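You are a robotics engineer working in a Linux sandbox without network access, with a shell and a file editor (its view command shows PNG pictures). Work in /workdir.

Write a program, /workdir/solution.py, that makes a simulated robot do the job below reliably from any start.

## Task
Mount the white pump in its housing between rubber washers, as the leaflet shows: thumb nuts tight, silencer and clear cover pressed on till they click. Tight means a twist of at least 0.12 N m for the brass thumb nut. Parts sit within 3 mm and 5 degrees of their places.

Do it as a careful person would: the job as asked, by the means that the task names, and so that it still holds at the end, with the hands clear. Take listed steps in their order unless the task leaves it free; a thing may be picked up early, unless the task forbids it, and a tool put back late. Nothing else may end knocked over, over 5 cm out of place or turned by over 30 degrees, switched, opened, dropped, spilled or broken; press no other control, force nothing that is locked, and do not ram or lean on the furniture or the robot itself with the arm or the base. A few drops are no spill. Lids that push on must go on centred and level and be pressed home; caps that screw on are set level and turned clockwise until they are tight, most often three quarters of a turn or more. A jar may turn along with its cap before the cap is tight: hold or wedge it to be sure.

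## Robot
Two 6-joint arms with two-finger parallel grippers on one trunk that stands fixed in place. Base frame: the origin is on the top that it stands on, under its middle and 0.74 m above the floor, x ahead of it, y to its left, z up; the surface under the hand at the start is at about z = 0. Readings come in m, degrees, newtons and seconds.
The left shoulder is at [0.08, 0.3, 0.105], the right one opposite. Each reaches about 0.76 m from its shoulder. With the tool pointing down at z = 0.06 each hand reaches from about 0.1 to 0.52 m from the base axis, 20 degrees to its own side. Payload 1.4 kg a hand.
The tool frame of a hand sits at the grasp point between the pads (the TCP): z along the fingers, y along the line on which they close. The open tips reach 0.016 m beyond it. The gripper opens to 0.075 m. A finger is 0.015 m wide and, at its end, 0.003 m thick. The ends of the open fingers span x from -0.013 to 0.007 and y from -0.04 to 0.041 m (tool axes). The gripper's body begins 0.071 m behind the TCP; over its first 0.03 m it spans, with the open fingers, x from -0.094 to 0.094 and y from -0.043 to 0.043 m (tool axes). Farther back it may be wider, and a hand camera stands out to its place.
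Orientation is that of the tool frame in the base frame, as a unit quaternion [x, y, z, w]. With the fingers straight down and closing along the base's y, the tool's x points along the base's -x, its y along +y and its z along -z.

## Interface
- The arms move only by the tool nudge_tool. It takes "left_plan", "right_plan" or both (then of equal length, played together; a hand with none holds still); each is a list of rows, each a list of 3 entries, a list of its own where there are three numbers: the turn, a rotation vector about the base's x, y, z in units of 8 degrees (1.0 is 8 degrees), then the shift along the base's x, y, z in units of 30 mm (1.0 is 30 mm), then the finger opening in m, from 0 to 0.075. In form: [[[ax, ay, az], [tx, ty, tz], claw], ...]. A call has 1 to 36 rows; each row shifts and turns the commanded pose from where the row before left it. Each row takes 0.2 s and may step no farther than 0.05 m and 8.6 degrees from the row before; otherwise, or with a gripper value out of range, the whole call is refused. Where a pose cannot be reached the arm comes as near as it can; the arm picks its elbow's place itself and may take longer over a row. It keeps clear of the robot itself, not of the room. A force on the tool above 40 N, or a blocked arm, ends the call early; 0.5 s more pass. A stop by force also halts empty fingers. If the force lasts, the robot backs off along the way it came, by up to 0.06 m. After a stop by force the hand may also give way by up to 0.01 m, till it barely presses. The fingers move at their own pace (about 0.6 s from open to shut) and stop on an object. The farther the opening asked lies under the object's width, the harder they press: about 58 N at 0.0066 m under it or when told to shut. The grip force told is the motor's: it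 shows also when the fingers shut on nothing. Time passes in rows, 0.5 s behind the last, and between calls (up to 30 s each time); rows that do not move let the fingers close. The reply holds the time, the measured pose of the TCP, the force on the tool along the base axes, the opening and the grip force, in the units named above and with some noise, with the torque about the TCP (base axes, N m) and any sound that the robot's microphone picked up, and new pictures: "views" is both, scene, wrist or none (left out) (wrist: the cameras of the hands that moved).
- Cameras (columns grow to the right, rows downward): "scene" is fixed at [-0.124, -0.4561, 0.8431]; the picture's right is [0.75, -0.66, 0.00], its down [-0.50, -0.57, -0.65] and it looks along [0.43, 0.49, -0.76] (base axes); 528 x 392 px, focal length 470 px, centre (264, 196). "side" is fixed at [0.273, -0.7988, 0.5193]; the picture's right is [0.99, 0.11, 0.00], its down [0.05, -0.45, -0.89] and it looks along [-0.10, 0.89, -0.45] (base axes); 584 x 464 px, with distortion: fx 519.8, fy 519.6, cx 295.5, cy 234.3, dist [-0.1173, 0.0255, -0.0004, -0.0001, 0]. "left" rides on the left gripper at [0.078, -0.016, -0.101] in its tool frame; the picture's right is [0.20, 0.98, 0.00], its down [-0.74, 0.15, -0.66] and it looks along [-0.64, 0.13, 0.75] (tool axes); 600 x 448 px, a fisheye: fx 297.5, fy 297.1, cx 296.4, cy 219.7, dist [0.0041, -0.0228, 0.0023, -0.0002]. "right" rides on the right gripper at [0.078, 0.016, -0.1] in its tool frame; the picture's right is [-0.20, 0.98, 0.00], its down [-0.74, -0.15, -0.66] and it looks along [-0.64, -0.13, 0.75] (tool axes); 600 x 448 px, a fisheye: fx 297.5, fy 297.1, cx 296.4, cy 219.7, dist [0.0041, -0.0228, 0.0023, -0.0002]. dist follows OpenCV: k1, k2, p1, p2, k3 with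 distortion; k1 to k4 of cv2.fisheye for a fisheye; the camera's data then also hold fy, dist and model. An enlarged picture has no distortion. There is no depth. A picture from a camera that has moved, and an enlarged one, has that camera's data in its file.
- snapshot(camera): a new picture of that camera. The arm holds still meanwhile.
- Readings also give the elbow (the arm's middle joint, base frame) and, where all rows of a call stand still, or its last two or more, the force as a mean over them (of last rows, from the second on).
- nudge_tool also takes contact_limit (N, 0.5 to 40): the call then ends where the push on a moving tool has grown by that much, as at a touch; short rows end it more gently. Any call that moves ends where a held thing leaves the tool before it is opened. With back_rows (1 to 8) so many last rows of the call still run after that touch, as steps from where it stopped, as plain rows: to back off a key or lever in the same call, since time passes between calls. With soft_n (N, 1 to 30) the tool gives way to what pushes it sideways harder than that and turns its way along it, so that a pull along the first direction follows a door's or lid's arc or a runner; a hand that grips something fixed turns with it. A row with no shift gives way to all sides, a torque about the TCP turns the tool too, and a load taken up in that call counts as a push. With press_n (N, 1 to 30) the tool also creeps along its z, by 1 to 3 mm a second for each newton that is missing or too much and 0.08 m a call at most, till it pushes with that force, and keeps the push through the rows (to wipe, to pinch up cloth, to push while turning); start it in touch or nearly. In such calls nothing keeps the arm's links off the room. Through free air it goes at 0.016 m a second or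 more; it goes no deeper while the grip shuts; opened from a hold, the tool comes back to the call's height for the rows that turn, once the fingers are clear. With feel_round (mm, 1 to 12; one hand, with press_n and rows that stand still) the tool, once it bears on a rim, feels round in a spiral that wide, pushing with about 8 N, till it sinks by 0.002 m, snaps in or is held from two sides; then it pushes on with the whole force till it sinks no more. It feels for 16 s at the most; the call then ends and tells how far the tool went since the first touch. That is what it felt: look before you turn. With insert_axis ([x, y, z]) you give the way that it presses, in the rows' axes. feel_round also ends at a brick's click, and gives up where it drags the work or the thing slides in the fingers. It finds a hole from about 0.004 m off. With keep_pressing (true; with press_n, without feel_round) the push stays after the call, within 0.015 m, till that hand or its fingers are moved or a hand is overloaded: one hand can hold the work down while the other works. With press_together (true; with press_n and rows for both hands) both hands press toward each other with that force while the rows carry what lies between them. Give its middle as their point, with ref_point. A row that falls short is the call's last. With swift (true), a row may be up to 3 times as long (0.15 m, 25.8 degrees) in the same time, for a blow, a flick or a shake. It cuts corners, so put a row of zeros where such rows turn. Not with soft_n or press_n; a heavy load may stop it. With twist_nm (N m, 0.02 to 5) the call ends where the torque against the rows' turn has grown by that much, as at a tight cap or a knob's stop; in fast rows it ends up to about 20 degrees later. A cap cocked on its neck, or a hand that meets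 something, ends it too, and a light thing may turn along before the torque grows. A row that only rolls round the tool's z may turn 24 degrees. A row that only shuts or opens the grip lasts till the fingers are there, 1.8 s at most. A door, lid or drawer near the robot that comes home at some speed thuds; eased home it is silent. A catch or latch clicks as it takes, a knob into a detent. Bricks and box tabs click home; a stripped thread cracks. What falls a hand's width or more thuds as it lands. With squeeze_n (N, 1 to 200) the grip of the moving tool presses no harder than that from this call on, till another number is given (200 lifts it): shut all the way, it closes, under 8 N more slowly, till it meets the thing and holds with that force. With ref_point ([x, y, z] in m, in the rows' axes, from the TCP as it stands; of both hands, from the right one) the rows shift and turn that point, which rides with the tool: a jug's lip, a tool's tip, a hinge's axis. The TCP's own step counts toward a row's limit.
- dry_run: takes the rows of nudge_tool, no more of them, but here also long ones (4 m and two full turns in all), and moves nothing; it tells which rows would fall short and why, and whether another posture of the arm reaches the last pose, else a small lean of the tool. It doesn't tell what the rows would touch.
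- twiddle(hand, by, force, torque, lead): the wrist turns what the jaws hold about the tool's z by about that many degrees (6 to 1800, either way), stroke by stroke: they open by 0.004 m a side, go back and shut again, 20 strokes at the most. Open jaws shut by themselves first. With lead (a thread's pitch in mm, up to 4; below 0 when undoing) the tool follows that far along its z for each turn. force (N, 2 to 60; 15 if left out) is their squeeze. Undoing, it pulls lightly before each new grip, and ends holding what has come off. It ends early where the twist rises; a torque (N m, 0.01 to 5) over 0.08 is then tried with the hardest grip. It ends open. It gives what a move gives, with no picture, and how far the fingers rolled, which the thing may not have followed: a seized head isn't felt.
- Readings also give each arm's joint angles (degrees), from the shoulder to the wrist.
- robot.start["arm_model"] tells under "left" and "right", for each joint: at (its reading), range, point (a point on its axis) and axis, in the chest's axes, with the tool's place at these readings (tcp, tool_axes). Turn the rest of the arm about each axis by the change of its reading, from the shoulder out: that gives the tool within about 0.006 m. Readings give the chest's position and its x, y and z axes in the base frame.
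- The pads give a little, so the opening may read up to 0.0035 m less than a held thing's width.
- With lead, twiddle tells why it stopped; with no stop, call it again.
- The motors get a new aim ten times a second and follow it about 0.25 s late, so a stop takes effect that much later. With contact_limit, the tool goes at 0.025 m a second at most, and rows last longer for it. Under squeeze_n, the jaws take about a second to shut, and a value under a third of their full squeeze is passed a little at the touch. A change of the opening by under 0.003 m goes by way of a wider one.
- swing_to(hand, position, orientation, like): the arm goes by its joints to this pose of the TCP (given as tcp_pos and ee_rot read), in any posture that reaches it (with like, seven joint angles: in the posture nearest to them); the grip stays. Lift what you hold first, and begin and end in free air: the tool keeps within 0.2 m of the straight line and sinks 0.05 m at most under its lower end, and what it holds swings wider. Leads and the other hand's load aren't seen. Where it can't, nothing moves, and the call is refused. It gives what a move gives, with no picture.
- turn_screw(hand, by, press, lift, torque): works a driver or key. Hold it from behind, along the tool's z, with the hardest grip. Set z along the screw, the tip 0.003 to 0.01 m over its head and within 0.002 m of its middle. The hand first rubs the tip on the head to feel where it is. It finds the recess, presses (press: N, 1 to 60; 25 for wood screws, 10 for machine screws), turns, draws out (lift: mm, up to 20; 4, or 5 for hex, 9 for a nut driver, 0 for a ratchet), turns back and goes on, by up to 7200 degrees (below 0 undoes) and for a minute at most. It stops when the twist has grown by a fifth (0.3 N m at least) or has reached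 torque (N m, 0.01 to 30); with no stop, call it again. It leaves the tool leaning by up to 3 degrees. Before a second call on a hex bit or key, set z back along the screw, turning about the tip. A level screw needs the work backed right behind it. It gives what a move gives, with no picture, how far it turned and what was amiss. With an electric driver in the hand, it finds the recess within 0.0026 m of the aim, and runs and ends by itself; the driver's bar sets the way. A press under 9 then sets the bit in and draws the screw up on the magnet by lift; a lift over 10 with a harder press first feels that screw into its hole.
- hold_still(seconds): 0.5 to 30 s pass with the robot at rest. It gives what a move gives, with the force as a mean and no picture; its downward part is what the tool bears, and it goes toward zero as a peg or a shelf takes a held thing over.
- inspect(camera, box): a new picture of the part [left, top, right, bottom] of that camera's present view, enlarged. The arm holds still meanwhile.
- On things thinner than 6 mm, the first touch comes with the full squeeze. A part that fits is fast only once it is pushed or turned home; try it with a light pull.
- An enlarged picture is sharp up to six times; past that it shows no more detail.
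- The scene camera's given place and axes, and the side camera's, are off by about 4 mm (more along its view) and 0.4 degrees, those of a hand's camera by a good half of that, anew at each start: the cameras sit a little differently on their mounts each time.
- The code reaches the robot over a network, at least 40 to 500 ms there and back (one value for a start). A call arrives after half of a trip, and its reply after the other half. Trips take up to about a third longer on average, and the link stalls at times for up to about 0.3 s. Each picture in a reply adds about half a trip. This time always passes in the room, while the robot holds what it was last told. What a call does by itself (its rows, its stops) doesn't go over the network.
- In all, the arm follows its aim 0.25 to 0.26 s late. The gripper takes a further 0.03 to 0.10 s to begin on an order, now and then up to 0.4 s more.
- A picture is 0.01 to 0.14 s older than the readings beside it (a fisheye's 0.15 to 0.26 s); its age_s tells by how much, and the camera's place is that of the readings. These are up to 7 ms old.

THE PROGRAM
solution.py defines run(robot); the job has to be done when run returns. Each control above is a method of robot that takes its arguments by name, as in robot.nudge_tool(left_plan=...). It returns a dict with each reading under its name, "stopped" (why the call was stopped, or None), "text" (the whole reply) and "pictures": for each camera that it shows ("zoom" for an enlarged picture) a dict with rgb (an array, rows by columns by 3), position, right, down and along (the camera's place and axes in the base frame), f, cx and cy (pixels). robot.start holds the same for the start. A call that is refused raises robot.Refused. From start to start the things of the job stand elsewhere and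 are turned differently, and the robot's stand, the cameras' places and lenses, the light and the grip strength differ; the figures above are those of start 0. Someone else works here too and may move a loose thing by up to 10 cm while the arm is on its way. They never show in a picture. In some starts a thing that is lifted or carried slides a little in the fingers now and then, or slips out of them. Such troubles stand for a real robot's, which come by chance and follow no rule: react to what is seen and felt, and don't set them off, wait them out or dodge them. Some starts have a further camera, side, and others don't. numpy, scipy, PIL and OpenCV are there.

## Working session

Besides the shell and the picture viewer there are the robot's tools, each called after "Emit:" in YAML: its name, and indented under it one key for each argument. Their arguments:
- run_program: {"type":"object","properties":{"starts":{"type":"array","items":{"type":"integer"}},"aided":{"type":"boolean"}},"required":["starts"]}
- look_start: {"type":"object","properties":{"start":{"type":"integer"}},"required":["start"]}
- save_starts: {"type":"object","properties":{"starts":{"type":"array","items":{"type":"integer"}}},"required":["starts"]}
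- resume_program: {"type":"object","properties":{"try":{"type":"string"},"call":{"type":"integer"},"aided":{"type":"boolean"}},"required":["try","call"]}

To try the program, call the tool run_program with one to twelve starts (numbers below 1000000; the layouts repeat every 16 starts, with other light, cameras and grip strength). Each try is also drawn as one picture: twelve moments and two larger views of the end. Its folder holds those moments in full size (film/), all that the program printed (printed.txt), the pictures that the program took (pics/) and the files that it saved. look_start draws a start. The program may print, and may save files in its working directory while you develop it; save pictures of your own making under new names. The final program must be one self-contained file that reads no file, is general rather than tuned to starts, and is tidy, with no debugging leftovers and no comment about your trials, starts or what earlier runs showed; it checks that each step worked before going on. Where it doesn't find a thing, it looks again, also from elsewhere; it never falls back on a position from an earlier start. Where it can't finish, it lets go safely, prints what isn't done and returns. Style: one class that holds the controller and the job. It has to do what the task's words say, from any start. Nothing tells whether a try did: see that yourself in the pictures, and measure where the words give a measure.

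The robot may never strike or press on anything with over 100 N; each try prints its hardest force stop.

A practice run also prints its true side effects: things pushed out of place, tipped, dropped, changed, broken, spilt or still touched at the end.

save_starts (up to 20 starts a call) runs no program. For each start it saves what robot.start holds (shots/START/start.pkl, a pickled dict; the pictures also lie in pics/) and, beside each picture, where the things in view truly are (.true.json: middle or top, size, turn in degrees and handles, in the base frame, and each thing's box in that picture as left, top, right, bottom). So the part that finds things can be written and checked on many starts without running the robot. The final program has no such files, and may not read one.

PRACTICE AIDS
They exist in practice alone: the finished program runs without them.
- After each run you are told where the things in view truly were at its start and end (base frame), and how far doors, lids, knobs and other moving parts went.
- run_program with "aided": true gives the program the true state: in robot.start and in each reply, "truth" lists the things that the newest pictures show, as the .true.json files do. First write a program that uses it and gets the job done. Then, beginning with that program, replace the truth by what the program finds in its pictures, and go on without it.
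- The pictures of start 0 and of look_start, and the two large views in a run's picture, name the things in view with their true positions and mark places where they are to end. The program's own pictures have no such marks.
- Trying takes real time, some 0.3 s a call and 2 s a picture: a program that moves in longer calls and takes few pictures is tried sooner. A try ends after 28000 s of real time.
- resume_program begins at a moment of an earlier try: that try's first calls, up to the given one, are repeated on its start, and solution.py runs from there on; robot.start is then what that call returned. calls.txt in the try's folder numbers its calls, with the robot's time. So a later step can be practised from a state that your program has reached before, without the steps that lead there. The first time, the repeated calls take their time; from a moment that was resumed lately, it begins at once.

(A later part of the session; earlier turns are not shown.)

Emit:
run_program:
  starts: [33,36,37,38,40,41,42,44,47,45,46,48]

```text
start 33: the program ran to its end; ended at 868 s after 484 calls; force stops 0; side effects: none; picture: runs/022_start33/film.png
truly, at the start (base frame, m): thick rubber washer middle [0.182, 0.235, 0.01], turned -58.0 degrees; thick rubber washer middle [0.204, 0.199, 0.01], turned -58.0 degrees; thick rubber washer middle [0.226, 0.164, 0.01], turned -58.0 degrees; thick rubber washer middle [0.218, 0.257, 0.01], turned -58.0 degrees; thick rubber washer middle [0.24, 0.221, 0.01], turned -58.0 degrees; thick rubber washer middle [0.262, 0.186, 0.01], turned -58.0 degrees; white pump middle [0.389, 0.264, 0.012], turned -53.0 degrees; brass thumb nut middle [0.17, -0.119, 0.006], turned -58.0 degrees; brass thumb nut middle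 [0.327, -0.136, 0.006], turned -69.0 degrees; brass thumb nut middle [0.242, -0.185, 0.006], turned -53.0 degrees; blue silencer middle [0.124, -0.181, 0.008], turned 158.0 degrees; clear pump cover middle [0.355, -0.24, 0.036], turned 96.0 degrees; yellow washer carrier middle [0.222, 0.21, 0.006], turned -58.0 degrees; black pump housing middle [0.32, -0.02, 0.056], turned -90.0 degrees; leaflet middle [0.617, -0.037, 0.133], turned -90.0 degrees
truly, at the end (base frame, m): thick rubber washer middle [0.298, 0.016, 0.075], turned -109.0 degrees; thick rubber washer middle [0.3, -0.058, 0.063], turned -3.0 degrees; thick rubber washer middle [0.363, -0.019, 0.063], turned 40.0 degrees; thick rubber washer middle [0.299, -0.057, 0.075], turned -24.0 degrees; thick rubber washer middle [0.363, -0.019, 0.075], turned 26.0 degrees; thick rubber washer middle [0.298, 0.017, 0.063], turned -77.0 degrees; white pump middle [0.331, -0.02, 0.079], turned -89.0 degrees; brass thumb nut middle [0.298, 0.017, 0.085], turned -64.0 degrees; brass thumb nut middle [0.363, -0.019, 0.085], turned 167.0 degrees; brass thumb nut middle [0.299, -0.058, 0.085], turned -59.0 degrees; blue silencer middle [0.32, -0.02, 0.093], turned 176.0 degrees; clear pump cover middle [0.32, -0.02, 0.087], turned 130.0 degrees; yellow washer carrier middle [0.221, 0.212, 0.006], turned -58.0 degrees; black pump housing middle [0.32, -0.02, 0.056], turned -89.0 degrees
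eg s
#458 LINED x13 [ 0.   0.3 -1.5]mm [-0.1  0.2  0.1]deg
#459 SINK to 81.8: z 85.4 [-0.3 -0.4  0.4]mm [-0.2 -0.1  0.1]deg strain [ 0.3  0.3 -3.6] F [2.2, 0.8, 2.2] w 0.015 
  #460 TEXT heard: snap
#460 SINK to 81.0: z 84.3 [-0.2 -0.1 -0.7]mm [ 0.4 -0.6 -0. ]deg strain [ 0.8  0.5 -6.9] F [1.5, 1.9, 3.2] w 0.015 CLICK
#464 housing right 0.75/0.83 [-0.7 -0.   0.2]mm [-0.  0.  0.]deg 
#464   silencer 0.74/1.00 warm -1.21 L55 at [329.  -13.9  85.1] moved [-0.  -0.1 -1.9]mm [-0.1 -0.   0. ]deg 
#464 SEEN silencer 0.1 []
#464 STATE == 18 mount a cover t=833 real=1681
#464 GRIP cover [ 367.8 -233.5    0. ] right yaw 12 tilt 14 dry runs 0
#466   cover 0.80/1.00 x3 warm -0.03 L38 at [ 367.2 -234.3   -0.2] moved [-0.6 -0.8 -0.3]mm [-0.5  0.1  0. ]deg s
#467 settle x1 [-0.1 -1.   1.8]mm [ 0.1 -0.4 -0.1]deg
#468   cover 0.78/0.88 warm 0.00 L35 at [ 367.3 -234.9   -0.2] moved [ 0.1 -0.6  0. ]mm [-0.2  0.2 -0. ]deg s
#469 settle x1 [ 0.2 -0.   0.2]mm [ 0.2 -0.1 -0.1]deg
#472   cover 0.80/0.68 warm 0.00 L33 at [ 365.3 -235.6   22.9] moved [ 0.2  0.1 -0.5]mm [ 0.2  0.  -0.3]deg 
#472   cover 0.81/0.68 warm 0.00 L32 at [ 365.4 -235.6   22.8] moved [ 0.2  0.2 -0.6]mm [ 0.2  0.1 -0.3]deg s
#472 HELD w 0.0268 [15.5 -0.7 75.1]mm [ 2.1 14.5 12.4]deg
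#474 housing right 0.60/0.78 [-0.4  0.1 -0.1]mm [ 0.  -0.   0.1]deg 
#474   cover 0.68/0.81 warm -0.06 L35 at [329.1 -12.7 119.6] moved [-0.   0.1 -0. ]mm [ 0.1  0.  -0. ]deg 
#474   cover 0.67/0.81 x3 warm -0.11 L35 at [329.6 -11.5 119.8] moved [0.5 1.3 0.2]mm [ 1.3 -0.5 -0.7]deg s
#476 settle x2 [ 0.4  0.1 -1.9]mm [-0.1  0.3  0.1]deg
#477 housing right 0.63/0.75 [-0.5 -0.4 -0.1]mm [-0.1 -0.1  0. ]deg 
#477   cover 0.63/0.81 warm -0.03 L35 at [329.1 -13.8  60.2] moved [-0.1  0.1 -0. ]mm [ 0.1  0.  -0.1]deg 
#477   cover 0.64/0.81 warm -0.06 L35 at [329.  -13.6  60.2] moved [-0.1  0.2 -0.1]mm [ 0.2  0.1 -0.3]deg s
#477 LINED x4 [ 0.1  0.1 -1.7]mm [-0.2  0.2 -0.1]deg
#478 SINK to 48.4: z 52.2 [ 0.5 -0.7  0.7]mm [ 0.1 -0.4 -0. ]deg strain [ 0.   0.9 -3.8] F [-3.8, -2.9, -2.0] w 0.0268 
  #479 TEXT heard: snap
#479 SINK to 47.5: z 50.8 [-0.3 -0.  -0.7]mm [ 0.1 -0.4  0.1]deg strain [ 0.8  1.1 -7.1] F [3.2, 1.3, 3.1] w 0.0268 CLICK
#483 housing right 0.52/0.79 [-0.5 -1.  -0. ]mm [ 0.3 -0.3 -0. ]deg 
#483   cover 0.66/0.92 warm -0.02 L42 at [328.8 -13.3  51.5] moved [-0.3  0.4 -2. ]mm [ 0.7 -0.5 -0. ]deg 
#483 SEEN cover 0.0 []
The pump is mounted.
#483 STATE == 19 take the hands clear t=862 real=1726
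calls 485 pics 140 real 1729 cpu 50

start 36: the program ran to its end; ended at 835 s after 493 calls; force stops 0; side effects: none; picture: runs/022_start36/film.png
truly, at the start (base frame, m): thick rubber washer middle [0.244, 0.184, 0.01], turned -93.0 degrees; thick rubber washer middle [0.241, 0.142, 0.01], turned -93.0 degrees; thick rubber washer middle [0.239, 0.1, 0.01], turned -93.0 degrees; thick rubber washer middle [0.286, 0.181, 0.01], turned -93.0 degrees; thick rubber washer middle [0.283, 0.14, 0.01], turned -93.0 degrees; thick rubber washer middle [0.281, 0.098, 0.01], turned -93.0 degrees; white pump middle [0.39, 0.133, 0.012], turned 165.0 degrees; brass thumb nut middle [0.328, -0.122, 0.006], turned -112.0 degrees; brass thumb nut middle [0.214, -0.226, 0.006], turned 102.0 degrees; brass thumb nut middle [0.179, -0.174, 0.006], turned -96.0 degrees; blue silencer middle [0.356, -0.357, 0.008], turned 111.0 degrees; clear pump cover middle [0.363, -0.228, 0.036], turned -103.0 degrees; yellow washer carrier middle [0.262, 0.141, 0.006], turned -93.0 degrees; black pump housing middle [0.32, -0.02, 0.056], turned -90.0 degrees; leaflet middle [0.606, -0.014, 0.133], turned -88.0 degrees
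truly, at the end (base frame, m): thick rubber washer middle [0.299, -0.057, 0.075], turned -13.0 degrees; thick rubber washer middle [0.363, -0.02, 0.075], turned -42.0 degrees; thick rubber washer middle [0.299, 0.018, 0.063], turned -96.0 degrees; thick rubber washer middle [0.299, 0.017, 0.075], turned -118.0 degrees; thick rubber washer middle [0.299, -0.057, 0.063], turned -22.0 degrees; thick rubber washer middle [0.363, -0.02, 0.063], turned -112.0 degrees; white pump middle [0.315, -0.01, 0.079], turned 30.0 degrees; brass thumb nut middle [0.363, -0.02, 0.085], turned -156.0 degrees; brass thumb nut middle [0.298, -0.057, 0.085], turned 87.0 degrees; brass thumb nut middle [0.299, 0.017, 0.085], turned -104.0 degrees; blue silencer middle [0.32, -0.019, 0.093], turned 168.0 degrees; clear pump cover middle [0.32, -0.02, 0.087], turned -69.0 degrees; yellow washer carrier middle [0.262, 0.141, 0.006], turned -93.0 degrees; black pump housing middle [0.32, -0.02, 0.056], turned -90.0 degrees
] moved [-0.1  0.5 -0.9]mm [-0.2 -0.1  0. ]deg 
#467 SEEN silencer 1.1 []
#467 STATE == 18 mount a cover t=797 real=1613
#467 GRIP cover [ 362.3 -236.7    1.9] right yaw 12 tilt 10 dry runs 0
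#469   cover 0.82/1.00 x3 warm 0.10 L50 at [ 363.9 -238.4   -0.3] moved [ 1.5 -1.7 -2.2]mm [-0.4  0.2 -0. ]deg s
#470 settle x1 [-1.6  0.6  1.9]mm [ 0.   0.1 -0.1]deg
#471   cover 0.80/0.90 warm 0.14 L36 at [ 363.5 -238.4   -0.5] moved [-0.3 -0.  -0.3]mm [-0.   0.2 -0. ]deg s
#474 settle x3 [-0.7 -0.9 -1.5]mm [ 0.1  0.1 -0.1]deg
#477   cover 0.84/0.66 warm 0.12 L33 at [ 359.8 -238.6   24.1] moved [-0.6 -0.1 -0.4]mm [ 0.   0.3 -0.1]deg 
#477   cover 0.84/0.66 warm 0.12 L33 at [ 359.8 -238.6   24. ] moved [-0.6 -0.1 -0.4]mm [ 0.   0.4 -0.1]deg s
#477 HELD w 0.0267 [10.8 -0.7 74.5]mm [ 1.6 10.3 11.9]deg
#479 housing right 0.69/0.84 [-1.3  1.  -0.6]mm [-0.   0.1  0.2]deg 
#479   cover 0.68/0.77 warm 0.11 L36 at [327.3 -24.2 121.3] moved [-0.   0.1 -0. ]mm [ 0.1  0.  -0.1]deg 
#479   cover 0.68/0.77 x3 warm 0.08 L36 at [327.7 -23.3 121.5] moved [0.4 1.  0.2]mm [ 1.1 -0.4 -0.5]deg s
#482 settle x3 [ 0.6 -0.2 -0.3]mm [0.1 0.  0.1]deg
#483 housing right 0.67/0.77 [ 1.  -0.4  0.1]mm [-0.3  0.1 -0. ]deg 
#483   cover 0.62/0.77 warm 0.11 L38 at [326.9 -27.9  61.3] moved [-0.1  0.1  0. ]mm [ 0.1  0.  -0. ]deg 
#483   cover 0.64/0.77 warm 0.08 L37 at [326.9 -27.8  61.3] moved [-0.1  0.2  0.1]mm [ 0.2  0.1 -0.2]deg s
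#484 settle x1 [ 0.7 -0.1 -0.2]mm [-0.1  0.1 -0. ]deg
#485 housing right 0.65/0.77 [ 0.2 -0.4 -0.3]mm [ 0.   0.  -0.1]deg 
#485   cover 0.63/0.77 warm 0.09 L35 at [326.1 -27.6  61.1] moved [-0.   0.1  0. ]mm [ 0.1  0.  -0. ]deg 
#485   cover 0.65/0.76 warm 0.09 L35 at [326.1 -27.5  61.1] moved [-0.1  0.1  0. ]mm [ 0.2  0.1 -0.2]deg s
#485 LINED x7 [ 0.8 -0.6 -0.8]mm [-0.2  0.2 -0.1]deg
#486 SINK to 48.4: z 53.1 [-0.9  0.1  1.6]mm [ 0.4 -0.6 -0. ]deg strain [ 1.7  0.4 -4.6] F [2.2, 2.2, 3.1] w 0.0267 
#487 SINK to 47.5: z 52.3 [-0.6  0.4  0.8]mm [ 0.4 -0.5  0.1]deg strain [ 2.9  0.5 -9.4] F [-2.1, -2.3, 0.8] w 0.0267 
  #488 TEXT heard: snap
#488 SINK to 47.5: z 51.5 [-0.3 -0.1 -0. ]mm [ 0.3 -0.4  0. ]deg strain [  3.7   1.  -13.3] F [-2.2, -0.3, 2.7] w 0.0267 CLICK
#492 housing right 0.56/0.83 [-0.7 -0.4  0. ]mm [ 0.2 -0.2 -0. ]deg 
#492   cover 0.60/1.00 warm 0.08 L48 at [325.3 -27.2  52. ] moved [-0.1 -0.3 -1.5]mm [-0.4 -0.2 -0. ]deg 
#492 SEEN cover 0.5 []
The pump is mounted.
#492 STATE == 19 take the hands clear t=830 real=1665
calls 494 pics 137 real 1668 cpu 49

start 37: the program ran to its end; ended at 814 s after 468 calls; force stops 0; side effects: none; picture: runs/022_start37/film.png
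truly, at the start (base frame, m): thick rubber washer middle [0.166, 0.175, 0.01], turned -86.0 degrees; thick rubber washer middle [0.169, 0.133, 0.01], turned -86.0 degrees; thick rubber washer middle [0.171, 0.091, 0.01], turned -86.0 degrees; thick rubber washer middle [0.208, 0.178, 0.01], turned -86.0 degrees; thick rubber washer middle [0.21, 0.136, 0.01], turned -86.0 degrees; thick rubber washer middle [0.213, 0.094, 0.01], turned -86.0 degrees; white pump middle [0.401, 0.085, 0.012], turned -62.0 degrees; brass thumb nut middle [0.195, -0.195, 0.006], turned 103.0 degrees; brass thumb nut middle [0.21, -0.279, 0.006], turned -69.0 degrees; brass thumb nut middle [0.263, -0.198, 0.006], turned -124.0 degrees; blue silencer middle [0.232, -0.41, 0.008], turned -114.0 degrees; clear pump cover middle [0.382, -0.293, 0.036], turned -84.0 degrees; black pump housing middle [0.32, -0.07, 0.056], turned -90.0 degrees; yellow washer carrier middle [0.189, 0.134, 0.006], turned -86.0 degrees; leaflet middle [0.618, -0.066, 0.133], turned -91.0 degrees
truly, at the end (base frame, m): thick rubber washer middle [0.299, -0.107, 0.075], turned -32.0 degrees; thick rubber washer middle [0.363, -0.07, 0.075], turned -113.0 degrees; thick rubber washer middle [0.298, -0.032, 0.063], turned -110.0 degrees; thick rubber washer middle [0.298, -0.033, 0.075], turned -106.0 degrees; thick rubber washer middle [0.299, -0.107, 0.063], turned -63.0 degrees; thick rubber washer middle [0.363, -0.07, 0.063], turned -113.0 degrees; white pump middle [0.315, -0.06, 0.079], turned 30.0 degrees; brass thumb nut middle [0.299, -0.033, 0.085], turned 76.0 degrees; brass thumb nut middle [0.299, -0.107, 0.085], turned -67.0 degrees; brass thumb nut middle [0.363, -0.07, 0.085], turned -158.0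 degrees; blue silencer middle [0.32, -0.07, 0.093], turned -38.0 degrees; clear pump cover middle [0.32, -0.07, 0.087], turned -44.0 degrees; yellow washer carrier middle [0.189, 0.131, 0.006], turned -86.0 degrees; black pump housing middle [0.32, -0.07, 0.056], turned -90.0 degrees
 [-0.  0. -0.]deg 
#442   silencer 0.66/0.59 x3 warm -0.97 L28 at [319.8 -68.1  94.3] moved [ 0.2  0.2 -0.3]mm [-0.1  0.2  0. ]deg s
#442 LINED x5 [ 0.6  0.1 -0.7]mm [ 0.3 -0.  -0.3]deg
  #443 TEXT heard: snap
#443 SINK to 81.8: z 84.9 [-0.1  0.4 -0.1]mm [ 0.5 -0.5 -0.1]deg strain [ 0.3 -0.2 -3.1] F [2.8, 1.6, 1.8] w 0.015 CLICK
#447 housing right 0.80/0.83 [ 0.5 -0.2 -0. ]mm [-0.   0.  -0.1]deg 
#447   silencer 0.73/1.00 warm -0.98 L76 at [319.1 -68.3  85.3] moved [ 0.   0.1 -1.7]mm [0.1 0.1 0. ]deg 
#447 SEEN silencer 0.3 []
#447 STATE == 18 mount a cover t=779 real=1585
#447 GRIP cover [ 380.9 -291.5    0.8] right yaw 2 tilt 7 dry runs 0
#449   cover 0.80/1.00 x3 warm 0.16 L50 at [ 383.3 -292.2    0.6] moved [ 2.4 -0.7 -0.2]mm [-0.3  0.1 -0. ]deg s
#450 settle x1 [ 0.8 -1.3  2.3]mm [-0.1 -0.5 -0.3]deg
#451   cover 0.78/0.94 warm 0.17 L42 at [ 383.3 -291.8    0.6] moved [-0.   0.4  0. ]mm [ 0.3 -0.2  0. ]deg s
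#454 settle x3 [-0.5 -0.2  0.1]mm [-0.  -0.1  0.1]deg
#457   cover 0.82/0.73 warm 0.15 L40 at [ 382.2 -290.1   23.6] moved [-0.7 -0.1 -0.1]mm [ 0.1  0.3 -0.1]deg 
#457   cover 0.82/0.73 x3 warm 0.15 L40 at [ 382.2 -290.1   23.6] moved [-0.7 -0.2 -0.1]mm [ 0.   0.4 -0.1]deg s
#457 HELD w 0.0269 [ 8.5 -0.3 75.2]mm [0.2 7.2 1.8]deg
#459 housing right 0.64/0.85 [-0.8  0.1 -0. ]mm [-0.   0.   0.2]deg 
#459   cover 0.66/0.80 warm 0.14 L29 at [318.1 -65.6 120.2] moved [ 0.   0.1 -0. ]mm [ 0.1 -0.  -0. ]deg 
#459   cover 0.69/0.80 x3 warm 0.18 L29 at [318.4 -64.8 120.3] moved [0.3 0.8 0.1]mm [ 0.8 -0.3 -0.3]deg s
#460 settle x1 [ 0.5  0.9 -1. ]mm [-0.2  0.1 -0.2]deg
#461 housing right 0.62/0.78 [-0.3  0.3 -0.2]mm [-0.   0.1  0.1]deg 
#461   cover 0.63/0.79 warm 0.16 L31 at [319.  -67.6  60.5] moved [-0.1  0.1  0. ]mm [ 0.1  0.  -0. ]deg 
#461   cover 0.64/0.80 warm 0.16 L31 at [318.9 -67.5  60.7] moved [-0.2  0.2  0.2]mm [ 0.3 -0.  -0.2]deg s
#461 LINED x3 [-0.1  0.7 -1.4]mm [-0.1  0.4 -0.1]deg
#462 SINK to 48.4: z 52.3 [ 0.1 -0.2  0.8]mm [ 0.2 -0.5 -0.2]deg strain [ 0.6  0.5 -3.9] F [7.2, 5.1, 6.0] w 0.0266 
  #463 TEXT heard: snap
#463 SINK to 47.5: z 51.4 [-0.4 -0.  -0.1]mm [ 0.3 -0.3  0. ]deg strain [ 1.4  1.  -7.8] F [1.1, 1.2, 3.7] w 0.0266 CLICK
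#467 housing right 0.54/0.84 [ 0.  -0.2 -0. ]mm [-0.  -0.2 -0.2]deg 
#467   cover 0.56/1.00 warm 0.15 L48 at [319.2 -68.2  51.7] moved [ 0.2  0.1 -1.8]mm [-0.2  0.   0. ]deg 
#467 SEEN cover 0.2 []
The pump is mounted.
#467 STATE == 19 take the hands clear t=809 real=1636
calls 469 pics 134 real 1640 cpu 47

start 38: the program ran to its end; ended at 903 s after 493 calls; force stops 0; side effects: none; picture: runs/022_start38/film.png
truly, at the start (base frame, m): thick rubber washer middle [0.16, 0.171, 0.01], turned -76.0 degrees; thick rubber washer middle [0.17, 0.131, 0.01], turned -76.0 degrees; thick rubber washer middle [0.18, 0.09, 0.01], turned -76.0 degrees; thick rubber washer middle [0.201, 0.181, 0.01], turned -76.0 degrees; thick rubber washer middle [0.211, 0.14, 0.01], turned -76.0 degrees; thick rubber washer middle [0.221, 0.1, 0.01], turned -76.0 degrees; white pump middle [0.336, 0.149, 0.012], turned -38.0 degrees; brass thumb nut middle [0.203, -0.263, 0.006], turned -100.0 degrees; brass thumb nut middle [0.269, -0.203, 0.006], turned -62.0 degrees; blue silencer middle [0.251, -0.267, 0.008], turned 65.0 degrees; clear pump cover middle [0.386, -0.267, 0.036], turned -82.0 degrees; black pump housing middle [0.32, -0.07, 0.056], turned -90.0 degrees; yellow washer carrier middle [0.19, 0.135, 0.006], turned -76.0 degrees; leaflet middle [0.614, -0.07, 0.133], turned -90.0 degrees
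truly, at the end (base frame, m): thick rubber washer middle [0.299, -0.107, 0.075], turned -22.0 degrees; thick rubber washer middle [0.363, -0.07, 0.075], turned -100.0 degrees; thick rubber washer middle [0.299, -0.033, 0.063], turned -102.0 degrees; thick rubber washer middle [0.298, -0.033, 0.075], turned -89.0 degrees; thick rubber washer middle [0.299, -0.107, 0.063], turned -48.0 degrees; thick rubber washer middle [0.363, -0.07, 0.063], turned -106.0 degrees; white pump middle [0.315, -0.079, 0.079], turned 150.0 degrees; brass thumb nut middle [0.298, -0.033, 0.085], turned 171.0 degrees; brass thumb nut middle [0.298, -0.107, 0.085], turned -105.0 degrees; brass thumb nut middle [0.363, -0.07, 0.085], turned -86.0 degrees; blue silencer middle [0.32, -0.07, 0.093], turned 97.0 degrees; clear pump cover middle [0.32, -0.07, 0.087], turned -47.0 degrees; yellow washer carrier middle [0.19, 0.137, 0.006], turned -77.0 degrees; black pump housing middle [0.32, -0.07, 0.056], turned -90.0 degrees
0.   0.2 -0. ]deg s
#467 LINED x5 [-0.1  0.4 -1.3]mm [-0.1  0.2  0.1]deg
#468 SINK to 81.8: z 85.6 [0.5 0.3 0.6]mm [ 0.3 -0.5  0.1]deg strain [-0.4 -0.2 -3.8] F [3.5, 1.7, 1.6] w 0.0149 
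  #469 TEXT heard: snap
#469 SINK to 81.0: z 84.5 [-0.1  0.3 -0.5]mm [ 0.4 -0.5  0. ]deg strain [-0.1 -0.3 -7.2] F [-4.4, -3.7, -0.5] w 0.0149 CLICK
#473 housing right 0.80/0.83 [ 0.1 -0.1  0.2]mm [ 0.1 -0.  -0. ]deg 
#473   silencer 0.73/1.00 warm -1.14 L65 at [324.3 -67.7  85.8] moved [ 0.2  0.3 -1.2]mm [ 0.1 -0.  -0. ]deg 
#473 SEEN silencer 0.8 []
#473 STATE == 18 mount a cover t=867 real=1580
#473 GRIP cover [ 391.3 -264.4    1.4] right yaw 6 tilt 10 dry runs 0
#475   cover 0.79/1.00 x3 warm 0.03 L39 at [ 390.9 -266.3   -0.9] moved [-0.4 -1.9 -2.3]mm [-0.6 -0.3  0. ]deg s
#476 settle x1 [-0.6 -0.6  0.7]mm [ 0.   0.2 -0.1]deg
#477   cover 0.76/0.92 warm 0.03 L35 at [ 390.9 -266.    -1.1] moved [ 0.   0.3 -0.3]mm [ 0.1  0.1 -0. ]deg s
#479 settle x2 [0.2 0.9 0.8]mm [-0.  -0.3  0.3]deg
#482   cover 0.83/0.68 warm 0.04 L28 at [ 389.2 -265.1   23. ] moved [-0.2 -0.  -0. ]mm [ 0.1  0.2 -0.2]deg 
#482   cover 0.83/0.68 warm 0.04 L28 at [ 389.2 -265.1   23. ] moved [-0.2 -0.  -0. ]mm [ 0.1  0.2 -0.2]deg s
#482 HELD w 0.027 [11.1 -0.6 74.8]mm [ 1.  10.4  6.5]deg
#484 housing right 0.66/0.85 [-0.5  0.4 -0.3]mm [-0.1  0.1  0.2]deg 
#484   cover 0.63/0.78 warm 0.00 L28 at [322.8 -66.7 115.2] moved [-0.   0.1 -0. ]mm [ 0.1  0.  -0. ]deg 
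#484   cover 0.66/0.78 x3 warm 0.00 L28 at [323.1 -65.7 115.2] moved [0.3 1.  0. ]mm [ 1.  -0.3 -0.6]deg s
#485 settle x1 [-0.3  0.6  0.2]mm [-0.1  0.4  0.1]deg
#486 housing right 0.62/0.77 [ 0.1 -0.1  0.1]mm [-0.1 -0.   0.1]deg 
#486   cover 0.62/0.77 warm 0.00 L28 at [323.6 -67.2  62.3] moved [-0.1  0.1  0. ]mm [ 0.  0. -0.]deg 
#486   cover 0.62/0.77 warm 0.04 L28 at [323.5 -67.1  62.4] moved [-0.1  0.1  0.1]mm [ 0.2  0.  -0.1]deg s
#486 LINED x3 [-0.4  0.8  0.4]mm [-0.   0.4  0.1]deg
#487 SINK to 48.4: z 52.1 [-0.3 -0.4  0.6]mm [ 0.2 -0.2 -0.3]deg strain [ 0.5  0.7 -3.7] F [2.6, 3.0, 3.3] w 0.027 
  #488 TEXT heard: snap
#488 SINK to 47.5: z 51.5 [-0.7 -0.4  0. ]mm [ 0.5 -0.4 -0. ]deg strain [ 1.7  1.7 -7.7] F [2.5, 2.7, 4.6] w 0.027 CLICK
#492 housing right 0.54/0.81 [-0.7 -0.2 -0.1]mm [ 0.  -0.3 -0.2]deg 
#492   cover 0.59/0.96 warm 0.02 L43 at [323.7 -67.9  51.8] moved [-0.3  0.2 -1.7]mm [ 0.5 -0.2 -0. ]deg 
#492 SEEN cover 0.3 []
The pump is mounted.
#492 STATE == 19 take the hands clear t=897 real=1619
calls 494 pics 143 real 1621 cpu 49

start 40: the program ran to its end; ended at 790 s after 498 calls; force stops 0; side effects: none; picture: runs/022_start40/film.png
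truly, at the start (base frame, m): thick rubber washer middle [0.178, 0.128, 0.01], turned -89.0 degrees; thick rubber washer middle [0.179, 0.086, 0.01], turned -89.0 degrees; thick rubber washer middle [0.18, 0.044, 0.01], turned -89.0 degrees; thick rubber washer middle [0.22, 0.129, 0.01], turned -89.0 degrees; thick rubber washer middle [0.221, 0.087, 0.01], turned -89.0 degrees; thick rubber washer middle [0.222, 0.045, 0.01], turned -89.0 degrees; white pump middle [0.383, 0.031, 0.012], turned -89.0 degrees; brass thumb nut middle [0.321, -0.31, 0.006], turned -97.0 degrees; brass thumb nut middle [0.158, -0.266, 0.006], turned -114.0 degrees; brass thumb nut middle [0.19, -0.38, 0.006], turned -128.0 degrees; blue silencer middle [0.384, -0.428, 0.008], turned -102.0 degrees; clear pump cover middle [0.42, -0.296, 0.036], turned -97.0 degrees; black pump housing middle [0.32, -0.12, 0.056], turned -90.0 degrees; leaflet middle [0.614, -0.12, 0.133], turned -90.0 degrees; yellow washer carrier middle [0.2, 0.086, 0.006], turned -89.0 degrees
truly, at the end (base frame, m): thick rubber washer middle [0.3, -0.158, 0.075], turned -131.0 degrees; thick rubber washer middle [0.363, -0.12, 0.075], turned -131.0 degrees; thick rubber washer middle [0.298, -0.084, 0.063], turned -118.0 degrees; thick rubber washer middle [0.298, -0.083, 0.075], turned -112.0 degrees; thick rubber washer middle [0.299, -0.157, 0.063], turned -125.0 degrees; thick rubber washer middle [0.363, -0.12, 0.063], turned -123.0 degrees; white pump middle [0.33, -0.12, 0.079], turned -89.0 degrees; brass thumb nut middle [0.363, -0.119, 0.085], turned -43.0 degrees; brass thumb nut middle [0.298, -0.083, 0.085], turned -100.0 degrees; brass thumb nut middle [0.299, -0.157, 0.085], turned -81.0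 degrees; blue silencer middle [0.32, -0.121, 0.093], turned -41.0 degrees; clear pump cover middle [0.32, -0.12, 0.087], turned -65.0 degrees; black pump housing middle [0.32, -0.12, 0.056], turned -89.0 degrees; yellow washer carrier middle [0.2, 0.083, 0.006], turned -89.0 degrees
0.]deg 
#474   silencer 0.69/0.54 warm -1.05 L26 at [ 319.3 -122.8   95.7] moved [ 0. -0. -0.]mm [-0.  0. -0.]deg 
#474   silencer 0.69/0.54 x3 warm -1.05 L26 at [ 319.4 -122.8   95.6] moved [ 0.  -0.  -0.1]mm [-0.2  0.2  0. ]deg s
#474 LINED x19 [ 0.1 -0.1  0.4]mm [-0.1  0.  -0.1]deg
  #475 TEXT heard: snap
#475 SINK to 81.8: z 84.9 [-0.8 -0.5 -0.1]mm [ 0.5 -0.1  0. ]deg strain [ 0.8  0.6 -3.1] F [4.4, 5.0, 3.9] w 0.0148 CLICK
#479 housing right 0.80/0.82 [-0.1 -0.2  0.2]mm [ 0.1 -0.2 -0.1]deg 
#479   silencer 0.77/1.00 warm -1.01 L73 at [ 319.2 -123.    84.1] moved [-0.  -0.3 -2.9]mm [0.1 0.1 0. ]deg 
#479 SEEN silencer -0.9 []
#479 STATE == 18 mount a cover t=760 real=1523
#479 GRIP cover [ 418.2 -300.     0.7] right yaw 0 tilt 4 dry runs 0
#481   cover 0.80/1.00 x3 warm 0.15 L47 at [ 416.7 -300.1    0. ] moved [-1.5 -0.1 -0.6]mm [-0.5 -0.1  0. ]deg s
#482 settle x1 [ 0.4 -1.6 -1.1]mm [-0.  -0.1  0.1]deg
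#483   cover 0.79/1.00 warm 0.15 L41 at [ 417.  -300.5   -0.1] moved [ 0.3 -0.4 -0.1]mm [ 0.  -0.1  0. ]deg s
#485 settle x2 [-0.5  0.   0.3]mm [-0.1 -0.2 -0.2]deg
#488   cover 0.84/0.75 warm 0.19 L31 at [ 416.1 -299.9   25. ] moved [-0.1 -0.  -0.5]mm [ 0.1  0.3 -0. ]deg 
#488   cover 0.85/0.75 warm 0.16 L31 at [ 416.1 -299.8   24.8] moved [-0.1 -0.  -0.7]mm [ 0.1  0.4 -0.1]deg s
#488 HELD w 0.0266 [ 4.5 -0.4 75.7]mm [ 0.3  4.  -0.2]deg
#490 housing right 0.61/0.86 [-1.1  0.2 -0.6]mm [0.  0.  0.2]deg 
#490   cover 0.50/0.77 warm 0.13 L23 at [ 317.4 -122.9  118.2] moved [-0.5 -0.  -0.3]mm [ 0.7 -0.9 -0. ]deg 
#490   cover 0.67/0.78 x3 warm 0.22 L23 at [ 317.6 -122.7  116. ] moved [-0.3  0.2 -2.5]mm [ 0.4 -0.1 -0.1]deg s
#491 settle x1 [-0.7 -0.  -0.8]mm [-0.1 -0.3  0.1]deg
#492 housing right 0.61/0.78 [ 0.7 -0.8  0.1]mm [-0.1 -0.1 -0.1]deg 
#492   cover 0.67/0.78 warm 0.18 L29 at [ 318.9 -122.6   61.2] moved [-0.2  0.   0. ]mm [ 0.   0.1 -0. ]deg 
#492   cover 0.68/0.78 warm 0.18 L29 at [ 318.8 -122.5   61.3] moved [-0.3  0.1  0.2]mm [ 0.2  0.1 -0.1]deg s
#492 LINED x3 [-0.3  0.  -0.7]mm [-0.  -0.1  0.1]deg
  #493 TEXT heard: snap
#493 SINK to 48.4: z 51.7 [ 0.7 -0.4  0.2]mm [-0.1 -0.1 -0. ]deg strain [-0.5  0.2 -3.3] F [2.3, 1.5, 3.7] w 0.0266 CLICK
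#497 housing right 0.54/0.86 [-0.2  0.5 -0.1]mm [0.  0.1 0. ]deg 
#497   cover 0.67/1.00 warm 0.14 L43 at [ 319.2 -122.6   52.1] moved [ 0.1  0.1 -1.4]mm [ 0.1 -0.2  0. ]deg 
#497 SEEN cover 0.6 []
The pump is mounted.
#497 STATE == 19 take the hands clear t=786 real=1561
calls 499 pics 135 real 1564 cpu 44

start 41: the program ran to its end; ended at 834 s after 507 calls; force stops 0; side effects: none; picture: runs/022_start41/film.png
truly, at the start (base frame, m): thick rubber washer middle [0.143, 0.171, 0.01], turned -55.0 degrees; thick rubber washer middle [0.167, 0.137, 0.01], turned -55.0 degrees; thick rubber washer middle [0.174, 0.094, 0.01], turned 109.0 degrees; thick rubber washer middle [0.177, 0.195, 0.01], turned -55.0 degrees; thick rubber washer middle [0.201, 0.161, 0.01], turned -55.0 degrees; thick rubber washer middle [0.226, 0.127, 0.01], turned -55.0 degrees; white pump middle [0.421, 0.196, 0.012], turned -51.0 degrees; brass thumb nut middle [0.188, -0.05, 0.006], turned -37.0 degrees; brass thumb nut middle [0.262, -0.147, 0.006], turned -62.0 degrees; brass thumb nut middle [0.191, -0.218, 0.006], turned 159.0 degrees; blue silencer middle [0.388, -0.372, 0.008], turned -57.0 degrees; clear pump cover middle [0.377, -0.25, 0.036], turned -108.0 degrees; yellow washer carrier middle [0.184, 0.149, 0.006], turned -55.0 degrees; black pump housing middle [0.32, -0.02, 0.056], turned -90.0 degrees; leaflet middle [0.614, -0.02, 0.133], turned -90.0 degrees
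truly, at the end (base frame, m): thick rubber washer middle [0.298, 0.016, 0.075], turned -62.0 degrees; thick rubber washer middle [0.363, -0.019, 0.075], turned -87.0 degrees; thick rubber washer middle [0.298, 0.016, 0.063], turned 120.0 degrees; thick rubber washer middle [0.299, -0.058, 0.075], turned 6.0 degrees; thick rubber washer middle [0.3, -0.057, 0.063], turned -155.0 degrees; thick rubber washer middle [0.363, -0.019, 0.063], turned -50.0 degrees; white pump middle [0.314, -0.01, 0.079], turned 31.0 degrees; brass thumb nut middle [0.298, 0.017, 0.085], turned -59.0 degrees; brass thumb nut middle [0.363, -0.019, 0.085], turned -103.0 degrees; brass thumb nut middle [0.299, -0.058, 0.085], turned 150.0 degrees; blue silencer middle [0.32, -0.019, 0.093], turned 6.0 degrees; clear pump cover middle [0.32, -0.02, 0.087], turned -69.0 degrees; yellow washer carrier middle [0.183, 0.149, 0.006], turned -55.0 degrees; black pump housing middle [0.32, -0.02, 0.056], turned -89.0 degrees
0. ]deg s
#479 LINED x3 [-0.3 -0.   0.1]mm [ 0.1 -0.3 -0.1]deg
#480 SINK to 81.8: z 85.8 [0.6 0.5 0.8]mm [ 0.4 -0.4  0.2]deg strain [-0.5 -0.3 -4. ] F [1.9, 2.7, 2.8] w 0.0151 
  #481 TEXT heard: snap
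#481 SINK to 81.0: z 84.6 [ 0.6  0.8 -0.4]mm [ 0.2 -0.2  0.2]deg strain [-1.  -1.1 -7.7] F [-0.1, 0.4, 3.1] w 0.0151 CLICK
#485 housing right 0.79/0.85 [-0.6  0.4  0.2]mm [ 0.1 -0.1  0. ]deg 
#485   silencer 0.77/1.00 warm -1.16 L81 at [318.2 -26.8  85.3] moved [-0.2  0.7 -1.7]mm [-0.2 -0.1  0. ]deg 
#485 SEEN silencer 0.3 []
#485 STATE == 18 mount a cover t=801 real=1698
#485 GRIP cover [ 368.4 -257.1   -0.2] right yaw 8 tilt 10 dry runs 0
#487   cover 0.80/1.00 x3 warm 0.02 L48 at [ 365.1 -260.8   -1.4] moved [-3.3 -3.7 -1.3]mm [-0.8 -0.2  0. ]deg s
#488 settle x1 [ 0.1 -1.3 -1.6]mm [-0.1 -0.  -0.4]deg
#489   cover 0.78/0.92 warm 0.00 L43 at [ 365.2 -260.3   -1.5] moved [ 0.   0.5 -0.1]mm [ 0.2 -0.   0. ]deg s
#491 settle x2 [0.5 0.  0.9]mm [ 0.  -0.4 -0.2]deg
#494   cover 0.82/0.70 warm -0.03 L36 at [ 361.1 -261.4   22. ] moved [-0.4 -0.1 -0.7]mm [ 0.   0.3 -0.1]deg 
#494   cover 0.83/0.70 warm -0.03 L36 at [ 361.1 -261.4   21.8] moved [-0.4 -0.1 -0.9]mm [ 0.   0.5 -0.1]deg s
#494 HELD w 0.0267 [12.8 -0.6 76.6]mm [ 1.3 10.6  7.8]deg
#496 housing right 0.68/0.82 [-1.1 -0.6 -0.4]mm [-0.1  0.2  0.1]deg 
#496   cover 0.66/0.80 warm 0.00 L33 at [322.3 -22.1 119.6] moved [-0.   0.1 -0.1]mm [ 0.1  0.  -0.1]deg 
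#496   cover 0.68/0.80 x3 warm 0.00 L31 at [322.2 -21.7 119.5] moved [-0.1  0.5 -0.2]mm [ 0.5  0.2 -0.5]deg s
#499 settle x3 [ 0.1  0.1 -0.8]mm [ 0.2 -0.1 -0. ]deg
#500 housing right 0.66/0.77 [ 0.1 -0.6 -0.4]mm [-0.2  0.   0. ]deg 
#500   cover 0.64/0.80 warm 0.00 L38 at [318.4 -27.2  60.9] moved [-0.   0.2  0. ]mm [ 0.1 -0.  -0.1]deg 
#500   cover 0.65/0.81 warm 0.00 L37 at [318.3 -27.1  61.1] moved [-0.1  0.3  0.2]mm [ 0.4 -0.1 -0.2]deg s
#500 LINED x5 [ 0.2  0.3 -1. ]mm [ 0.1 -0.1  0. ]deg
#501 SINK to 48.4: z 52.4 [-0.2 -0.3  0.9]mm [ 0.2 -0.1 -0. ]deg strain [ 0.4  0.5 -4. ] F [1.9, 1.7, 3.3] w 0.0267 
  #502 TEXT heard: snap
#502 SINK to 47.5: z 50.7 [ 0.3  0.4 -0.8]mm [ 0.4 -0.3 -0. ]deg strain [ 0.5  0.6 -7.2] F [3.7, 3.6, 5.5] w 0.0267 CLICK
#506 housing right 0.57/0.84 [-1.  -0.9  0. ]mm [ 0.3 -0.3  0. ]deg 
#506   cover 0.64/1.00 warm -0.02 L51 at [318.  -27.2  51.8] moved [-0.3  0.1 -1.7]mm [ 0.6 -0.4  0. ]deg 
#506 SEEN cover 0.3 []
The pump is mounted.
#506 STATE == 19 take the hands clear t=828 real=1740
calls 508 pics 152 real 1743 cpu 54

start 42: the program ran to its end; ended at 225 s after 167 calls; force stops 0; side effects: none; picture: runs/022_start42/film.png
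truly, at the start (base frame, m): thick rubber washer middle [0.179, 0.212, 0.01], turned -31.0 degrees; thick rubber washer middle [0.192, 0.155, 0.01], turned -90.0 degrees; thick rubber washer middle [0.192, 0.113, 0.01], turned -90.0 degrees; thick rubber washer middle [0.234, 0.198, 0.01], turned -90.0 degrees; thick rubber washer middle [0.234, 0.156, 0.01], turned -90.0 degrees; thick rubber washer middle [0.234, 0.114, 0.01], turned -90.0 degrees; white pump middle [0.41, 0.164, 0.012], turned -46.0 degrees; brass thumb nut middle [0.167, -0.03, 0.006], turned -55.0 degrees; brass thumb nut middle [0.269, -0.128, 0.006], turned -109.0 degrees; brass thumb nut middle [0.147, -0.155, 0.006], turned -126.0 degrees; blue silencer middle [0.224, -0.296, 0.008], turned -89.0 degrees; clear pump cover middle [0.384, -0.202, 0.036], turned -84.0 degrees; yellow washer carrier middle [0.213, 0.155, 0.006], turned -90.0 degrees; leaflet middle [0.608, -0.101, 0.133], turned -86.0 degrees; black pump housing middle [0.32, -0.02, 0.056], turned -90.0 degrees
truly, at the end (base frame, m): thick rubber washer middle [0.18, 0.212, 0.01], turned -31.0 degrees; thick rubber washer middle [0.191, 0.155, 0.01], turned -90.0 degrees; thick rubber washer middle [0.301, 0.262, 0.005], turned -42.0 degrees; thick rubber washer middle [0.233, 0.197, 0.01], turned -90.0 degrees; thick rubber washer middle [0.233, 0.155, 0.01], turned -90.0 degrees; thick rubber washer middle [0.363, -0.02, 0.063], turned -131.0 degrees; white pump middle [0.41, 0.164, 0.012], turned -46.0 degrees; brass thumb nut middle [0.167, -0.03, 0.006], turned -55.0 degrees; brass thumb nut middle [0.269, -0.128, 0.006], turned -109.0 degrees; brass thumb nut middle [0.147, -0.155, 0.006], turned -126.0 degrees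; blue silencer middle [0.224, -0.296, 0.008], turned -89.0 degrees; clear pump cover middle [0.384, -0.202, 0.036], turned -84.0 degrees; black pump housing middle [0.32, -0.02, 0.056], turned -90.0 degrees; leaflet middle [0.608, -0.101, 0.133], turned -86.0 degrees; yellow washer carrier middle [0.212, 0.155, 0.006], turned -90.0 degrees
 short by 0.01 m and 0.0 degrees)
  #150 TEXT left hand out of reach, approached as far as the arm can: row 1 (row 1: the arm would meet the other arm; short by 0.011 m and 0.0 degrees)
#150 settle x3 [-76.7  67.5  38.1]mm [-0.9 -0.6 -3.5]deg
#151 housing left 0.82/0.46 [-0.  0.  0.]mm [-0.  0.  0.]deg 
#151   washer 0.69/0.74 warm 0.22 L27 at [221.8  76.1 130.5] moved [-0. -0. -0.]mm [ 0.  0. -0.]deg 
#151   washer 0.69/0.74 x3 warm 0.26 L27 at [221.8  76.1 130.5] moved [-0.  0.  0.]mm [ 0.2  0.1 -0. ]deg s
  #152 TEXT left hand out of reach, approached as far as the arm can: row 1 (row 1: the arm would meet the other arm; short by 0.01 m and 0.0 degrees)
  #153 TEXT left hand out of reach, approached as far as the arm can: row 1 (row 1: the arm would meet the other arm; short by 0.009 m and 0.0 degrees)
  #154 TEXT left hand out of reach, approached as far as the arm can: row 1 (row 1: the arm would meet the other arm; short by 0.011 m and 0.0 degrees)
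#154 settle x3 [-76.8  67.5  38.2]mm [-0.9 -0.5 -3.5]deg
#154 LINED x28 [-78.3  65.3  38.2]mm [-0.9 -0.6 -3.5]deg
  #155 TEXT left hand out of reach, approached as far as the arm can: row 3 (row 3: the arm would meet the other arm; short by 0.004 m and 0.0 degrees)
  #156 TEXT left hand out of reach, approached as far as the arm can: row 1 (row 1: the arm would meet the other arm; short by 0.003 m and 0.0 degrees)
#156 SINK to 78.9: z 130.6 [-78.3  65.3  71.8]mm [-0.9 -0.6 -3.5]deg strain [ 76.8 -67.5 -51.7] F [-1.1, 0.7, -1.1] w 0.0177 
  #157 TEXT left hand out of reach, approached as far as the arm can: row 5 (row 5: the arm would meet the other arm; short by 0.003 m and 0.0 degrees)
#158 SINK to 81.9: z 130.6 [-78.3  65.3  71.8]mm [-0.9 -0.6 -3.5]deg strain [ 153.5 -135.1 -100.3] F [-0.5, 1.1, 0.0] w 0.0177 
REFUSED nudge_tool row 1 steps farther than a row can; nothing moved
Stopped: row 1 steps farther than a row can; nothing moved. Not done: mount a washer, mount a washer, mount a pump, mount a washer, mount a washer, mount a washer, mount a nut, mount a nut, mount a nut, tighten a nut, tighten a nut, tighten a nut, mount a silencer, mount a cover.
#159 STATE == 5 take the hands clear t=196 real=595
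  #160 TEXT left hand out of reach, approached as far as the arm can: row 1 (row 1: the arm would meet the other arm; short by 0.019 m and 4.0 degrees)
#163 SINK to -6.0: z -0.8 [-3.3 -5.1 -0.8]mm [-0.4  0.7 -0. ]deg strain [ 3.2  4.9 -5.2] F [-2.8, -2.1, 2.9] w 0.0177 
calls 168 pics 61 real 627 cpu 22

start 44: the program ran to its end; ended at 702 s after 547 calls; force stops 0; side effects: none; picture: runs/022_start44/film.png
truly, at the start (base frame, m): thick rubber washer middle [0.253, 0.101, 0.01], turned -114.0 degrees; thick rubber washer middle [0.236, 0.063, 0.01], turned -114.0 degrees; thick rubber washer middle [0.219, 0.025, 0.01], turned -114.0 degrees; thick rubber washer middle [0.292, 0.084, 0.01], turned -114.0 degrees; thick rubber washer middle [0.274, 0.046, 0.01], turned -114.0 degrees; thick rubber washer middle [0.257, 0.008, 0.01], turned -114.0 degrees; white pump middle [0.413, 0.024, 0.012], turned -65.0 degrees; brass thumb nut middle [0.287, -0.229, 0.006], turned -69.0 degrees; brass thumb nut middle [0.2, -0.215, 0.006], turned -120.0 degrees; brass thumb nut middle [0.266, -0.289, 0.006], turned -128.0 degrees; blue silencer middle [0.127, -0.377, 0.008], turned -126.0 degrees; clear pump cover middle [0.41, -0.298, 0.036], turned -149.0 degrees; black pump housing middle [0.32, -0.12, 0.056], turned -90.0 degrees; yellow washer carrier middle [0.255, 0.055, 0.006], turned -114.0 degrees; leaflet middle [0.615, -0.051, 0.133], turned -90.0 degrees
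truly, at the end (base frame, m): thick rubber washer middle [0.3, -0.157, 0.075], turned -144.0 degrees; thick rubber washer middle [0.363, -0.119, 0.075], turned -120.0 degrees; thick rubber washer middle [0.3, -0.158, 0.063], turned -146.0 degrees; thick rubber washer middle [0.298, -0.084, 0.075], turned -135.0 degrees; thick rubber washer middle [0.298, -0.083, 0.063], turned -129.0 degrees; thick rubber washer middle [0.363, -0.119, 0.063], turned -126.0 degrees; white pump middle [0.331, -0.119, 0.079], turned -89.0 degrees; brass thumb nut middle [0.363, -0.119, 0.085], turned 18.0 degrees; brass thumb nut middle [0.298, -0.083, 0.085], turned -148.0 degrees; brass thumb nut middle [0.299, -0.158, 0.085], turned -115.0 degrees; blue silencer middle [0.321, -0.12, 0.093], turned -84.0 degrees; clear pump cover middle [0.32, -0.12, 0.087], turned -115.0 degrees; black pump housing middle [0.32, -0.12, 0.056], turned -89.0 degrees; yellow washer carrier middle [0.256, 0.054, 0.006], turned -115.0 degrees
22   silencer 0.71/0.58 x3 warm -0.76 L102 at [ 318.7 -123.2   93.1] moved [ 0.2  0.  -0.8]mm [ 0.2 -0.5  0.5]deg s
#522 LINED x5 [ 0.4 -0.2 -1.4]mm [-0.3  0.1  0.2]deg
  #523 TEXT heard: snap
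#523 SINK to 81.8: z 85.0 [ 0.3  0.8 -0. ]mm [ 0.3 -0.4 -0.1]deg strain [-0.2 -0.7 -3.2] F [2.9, 1.5, 3.9] w 0.0147 CLICK
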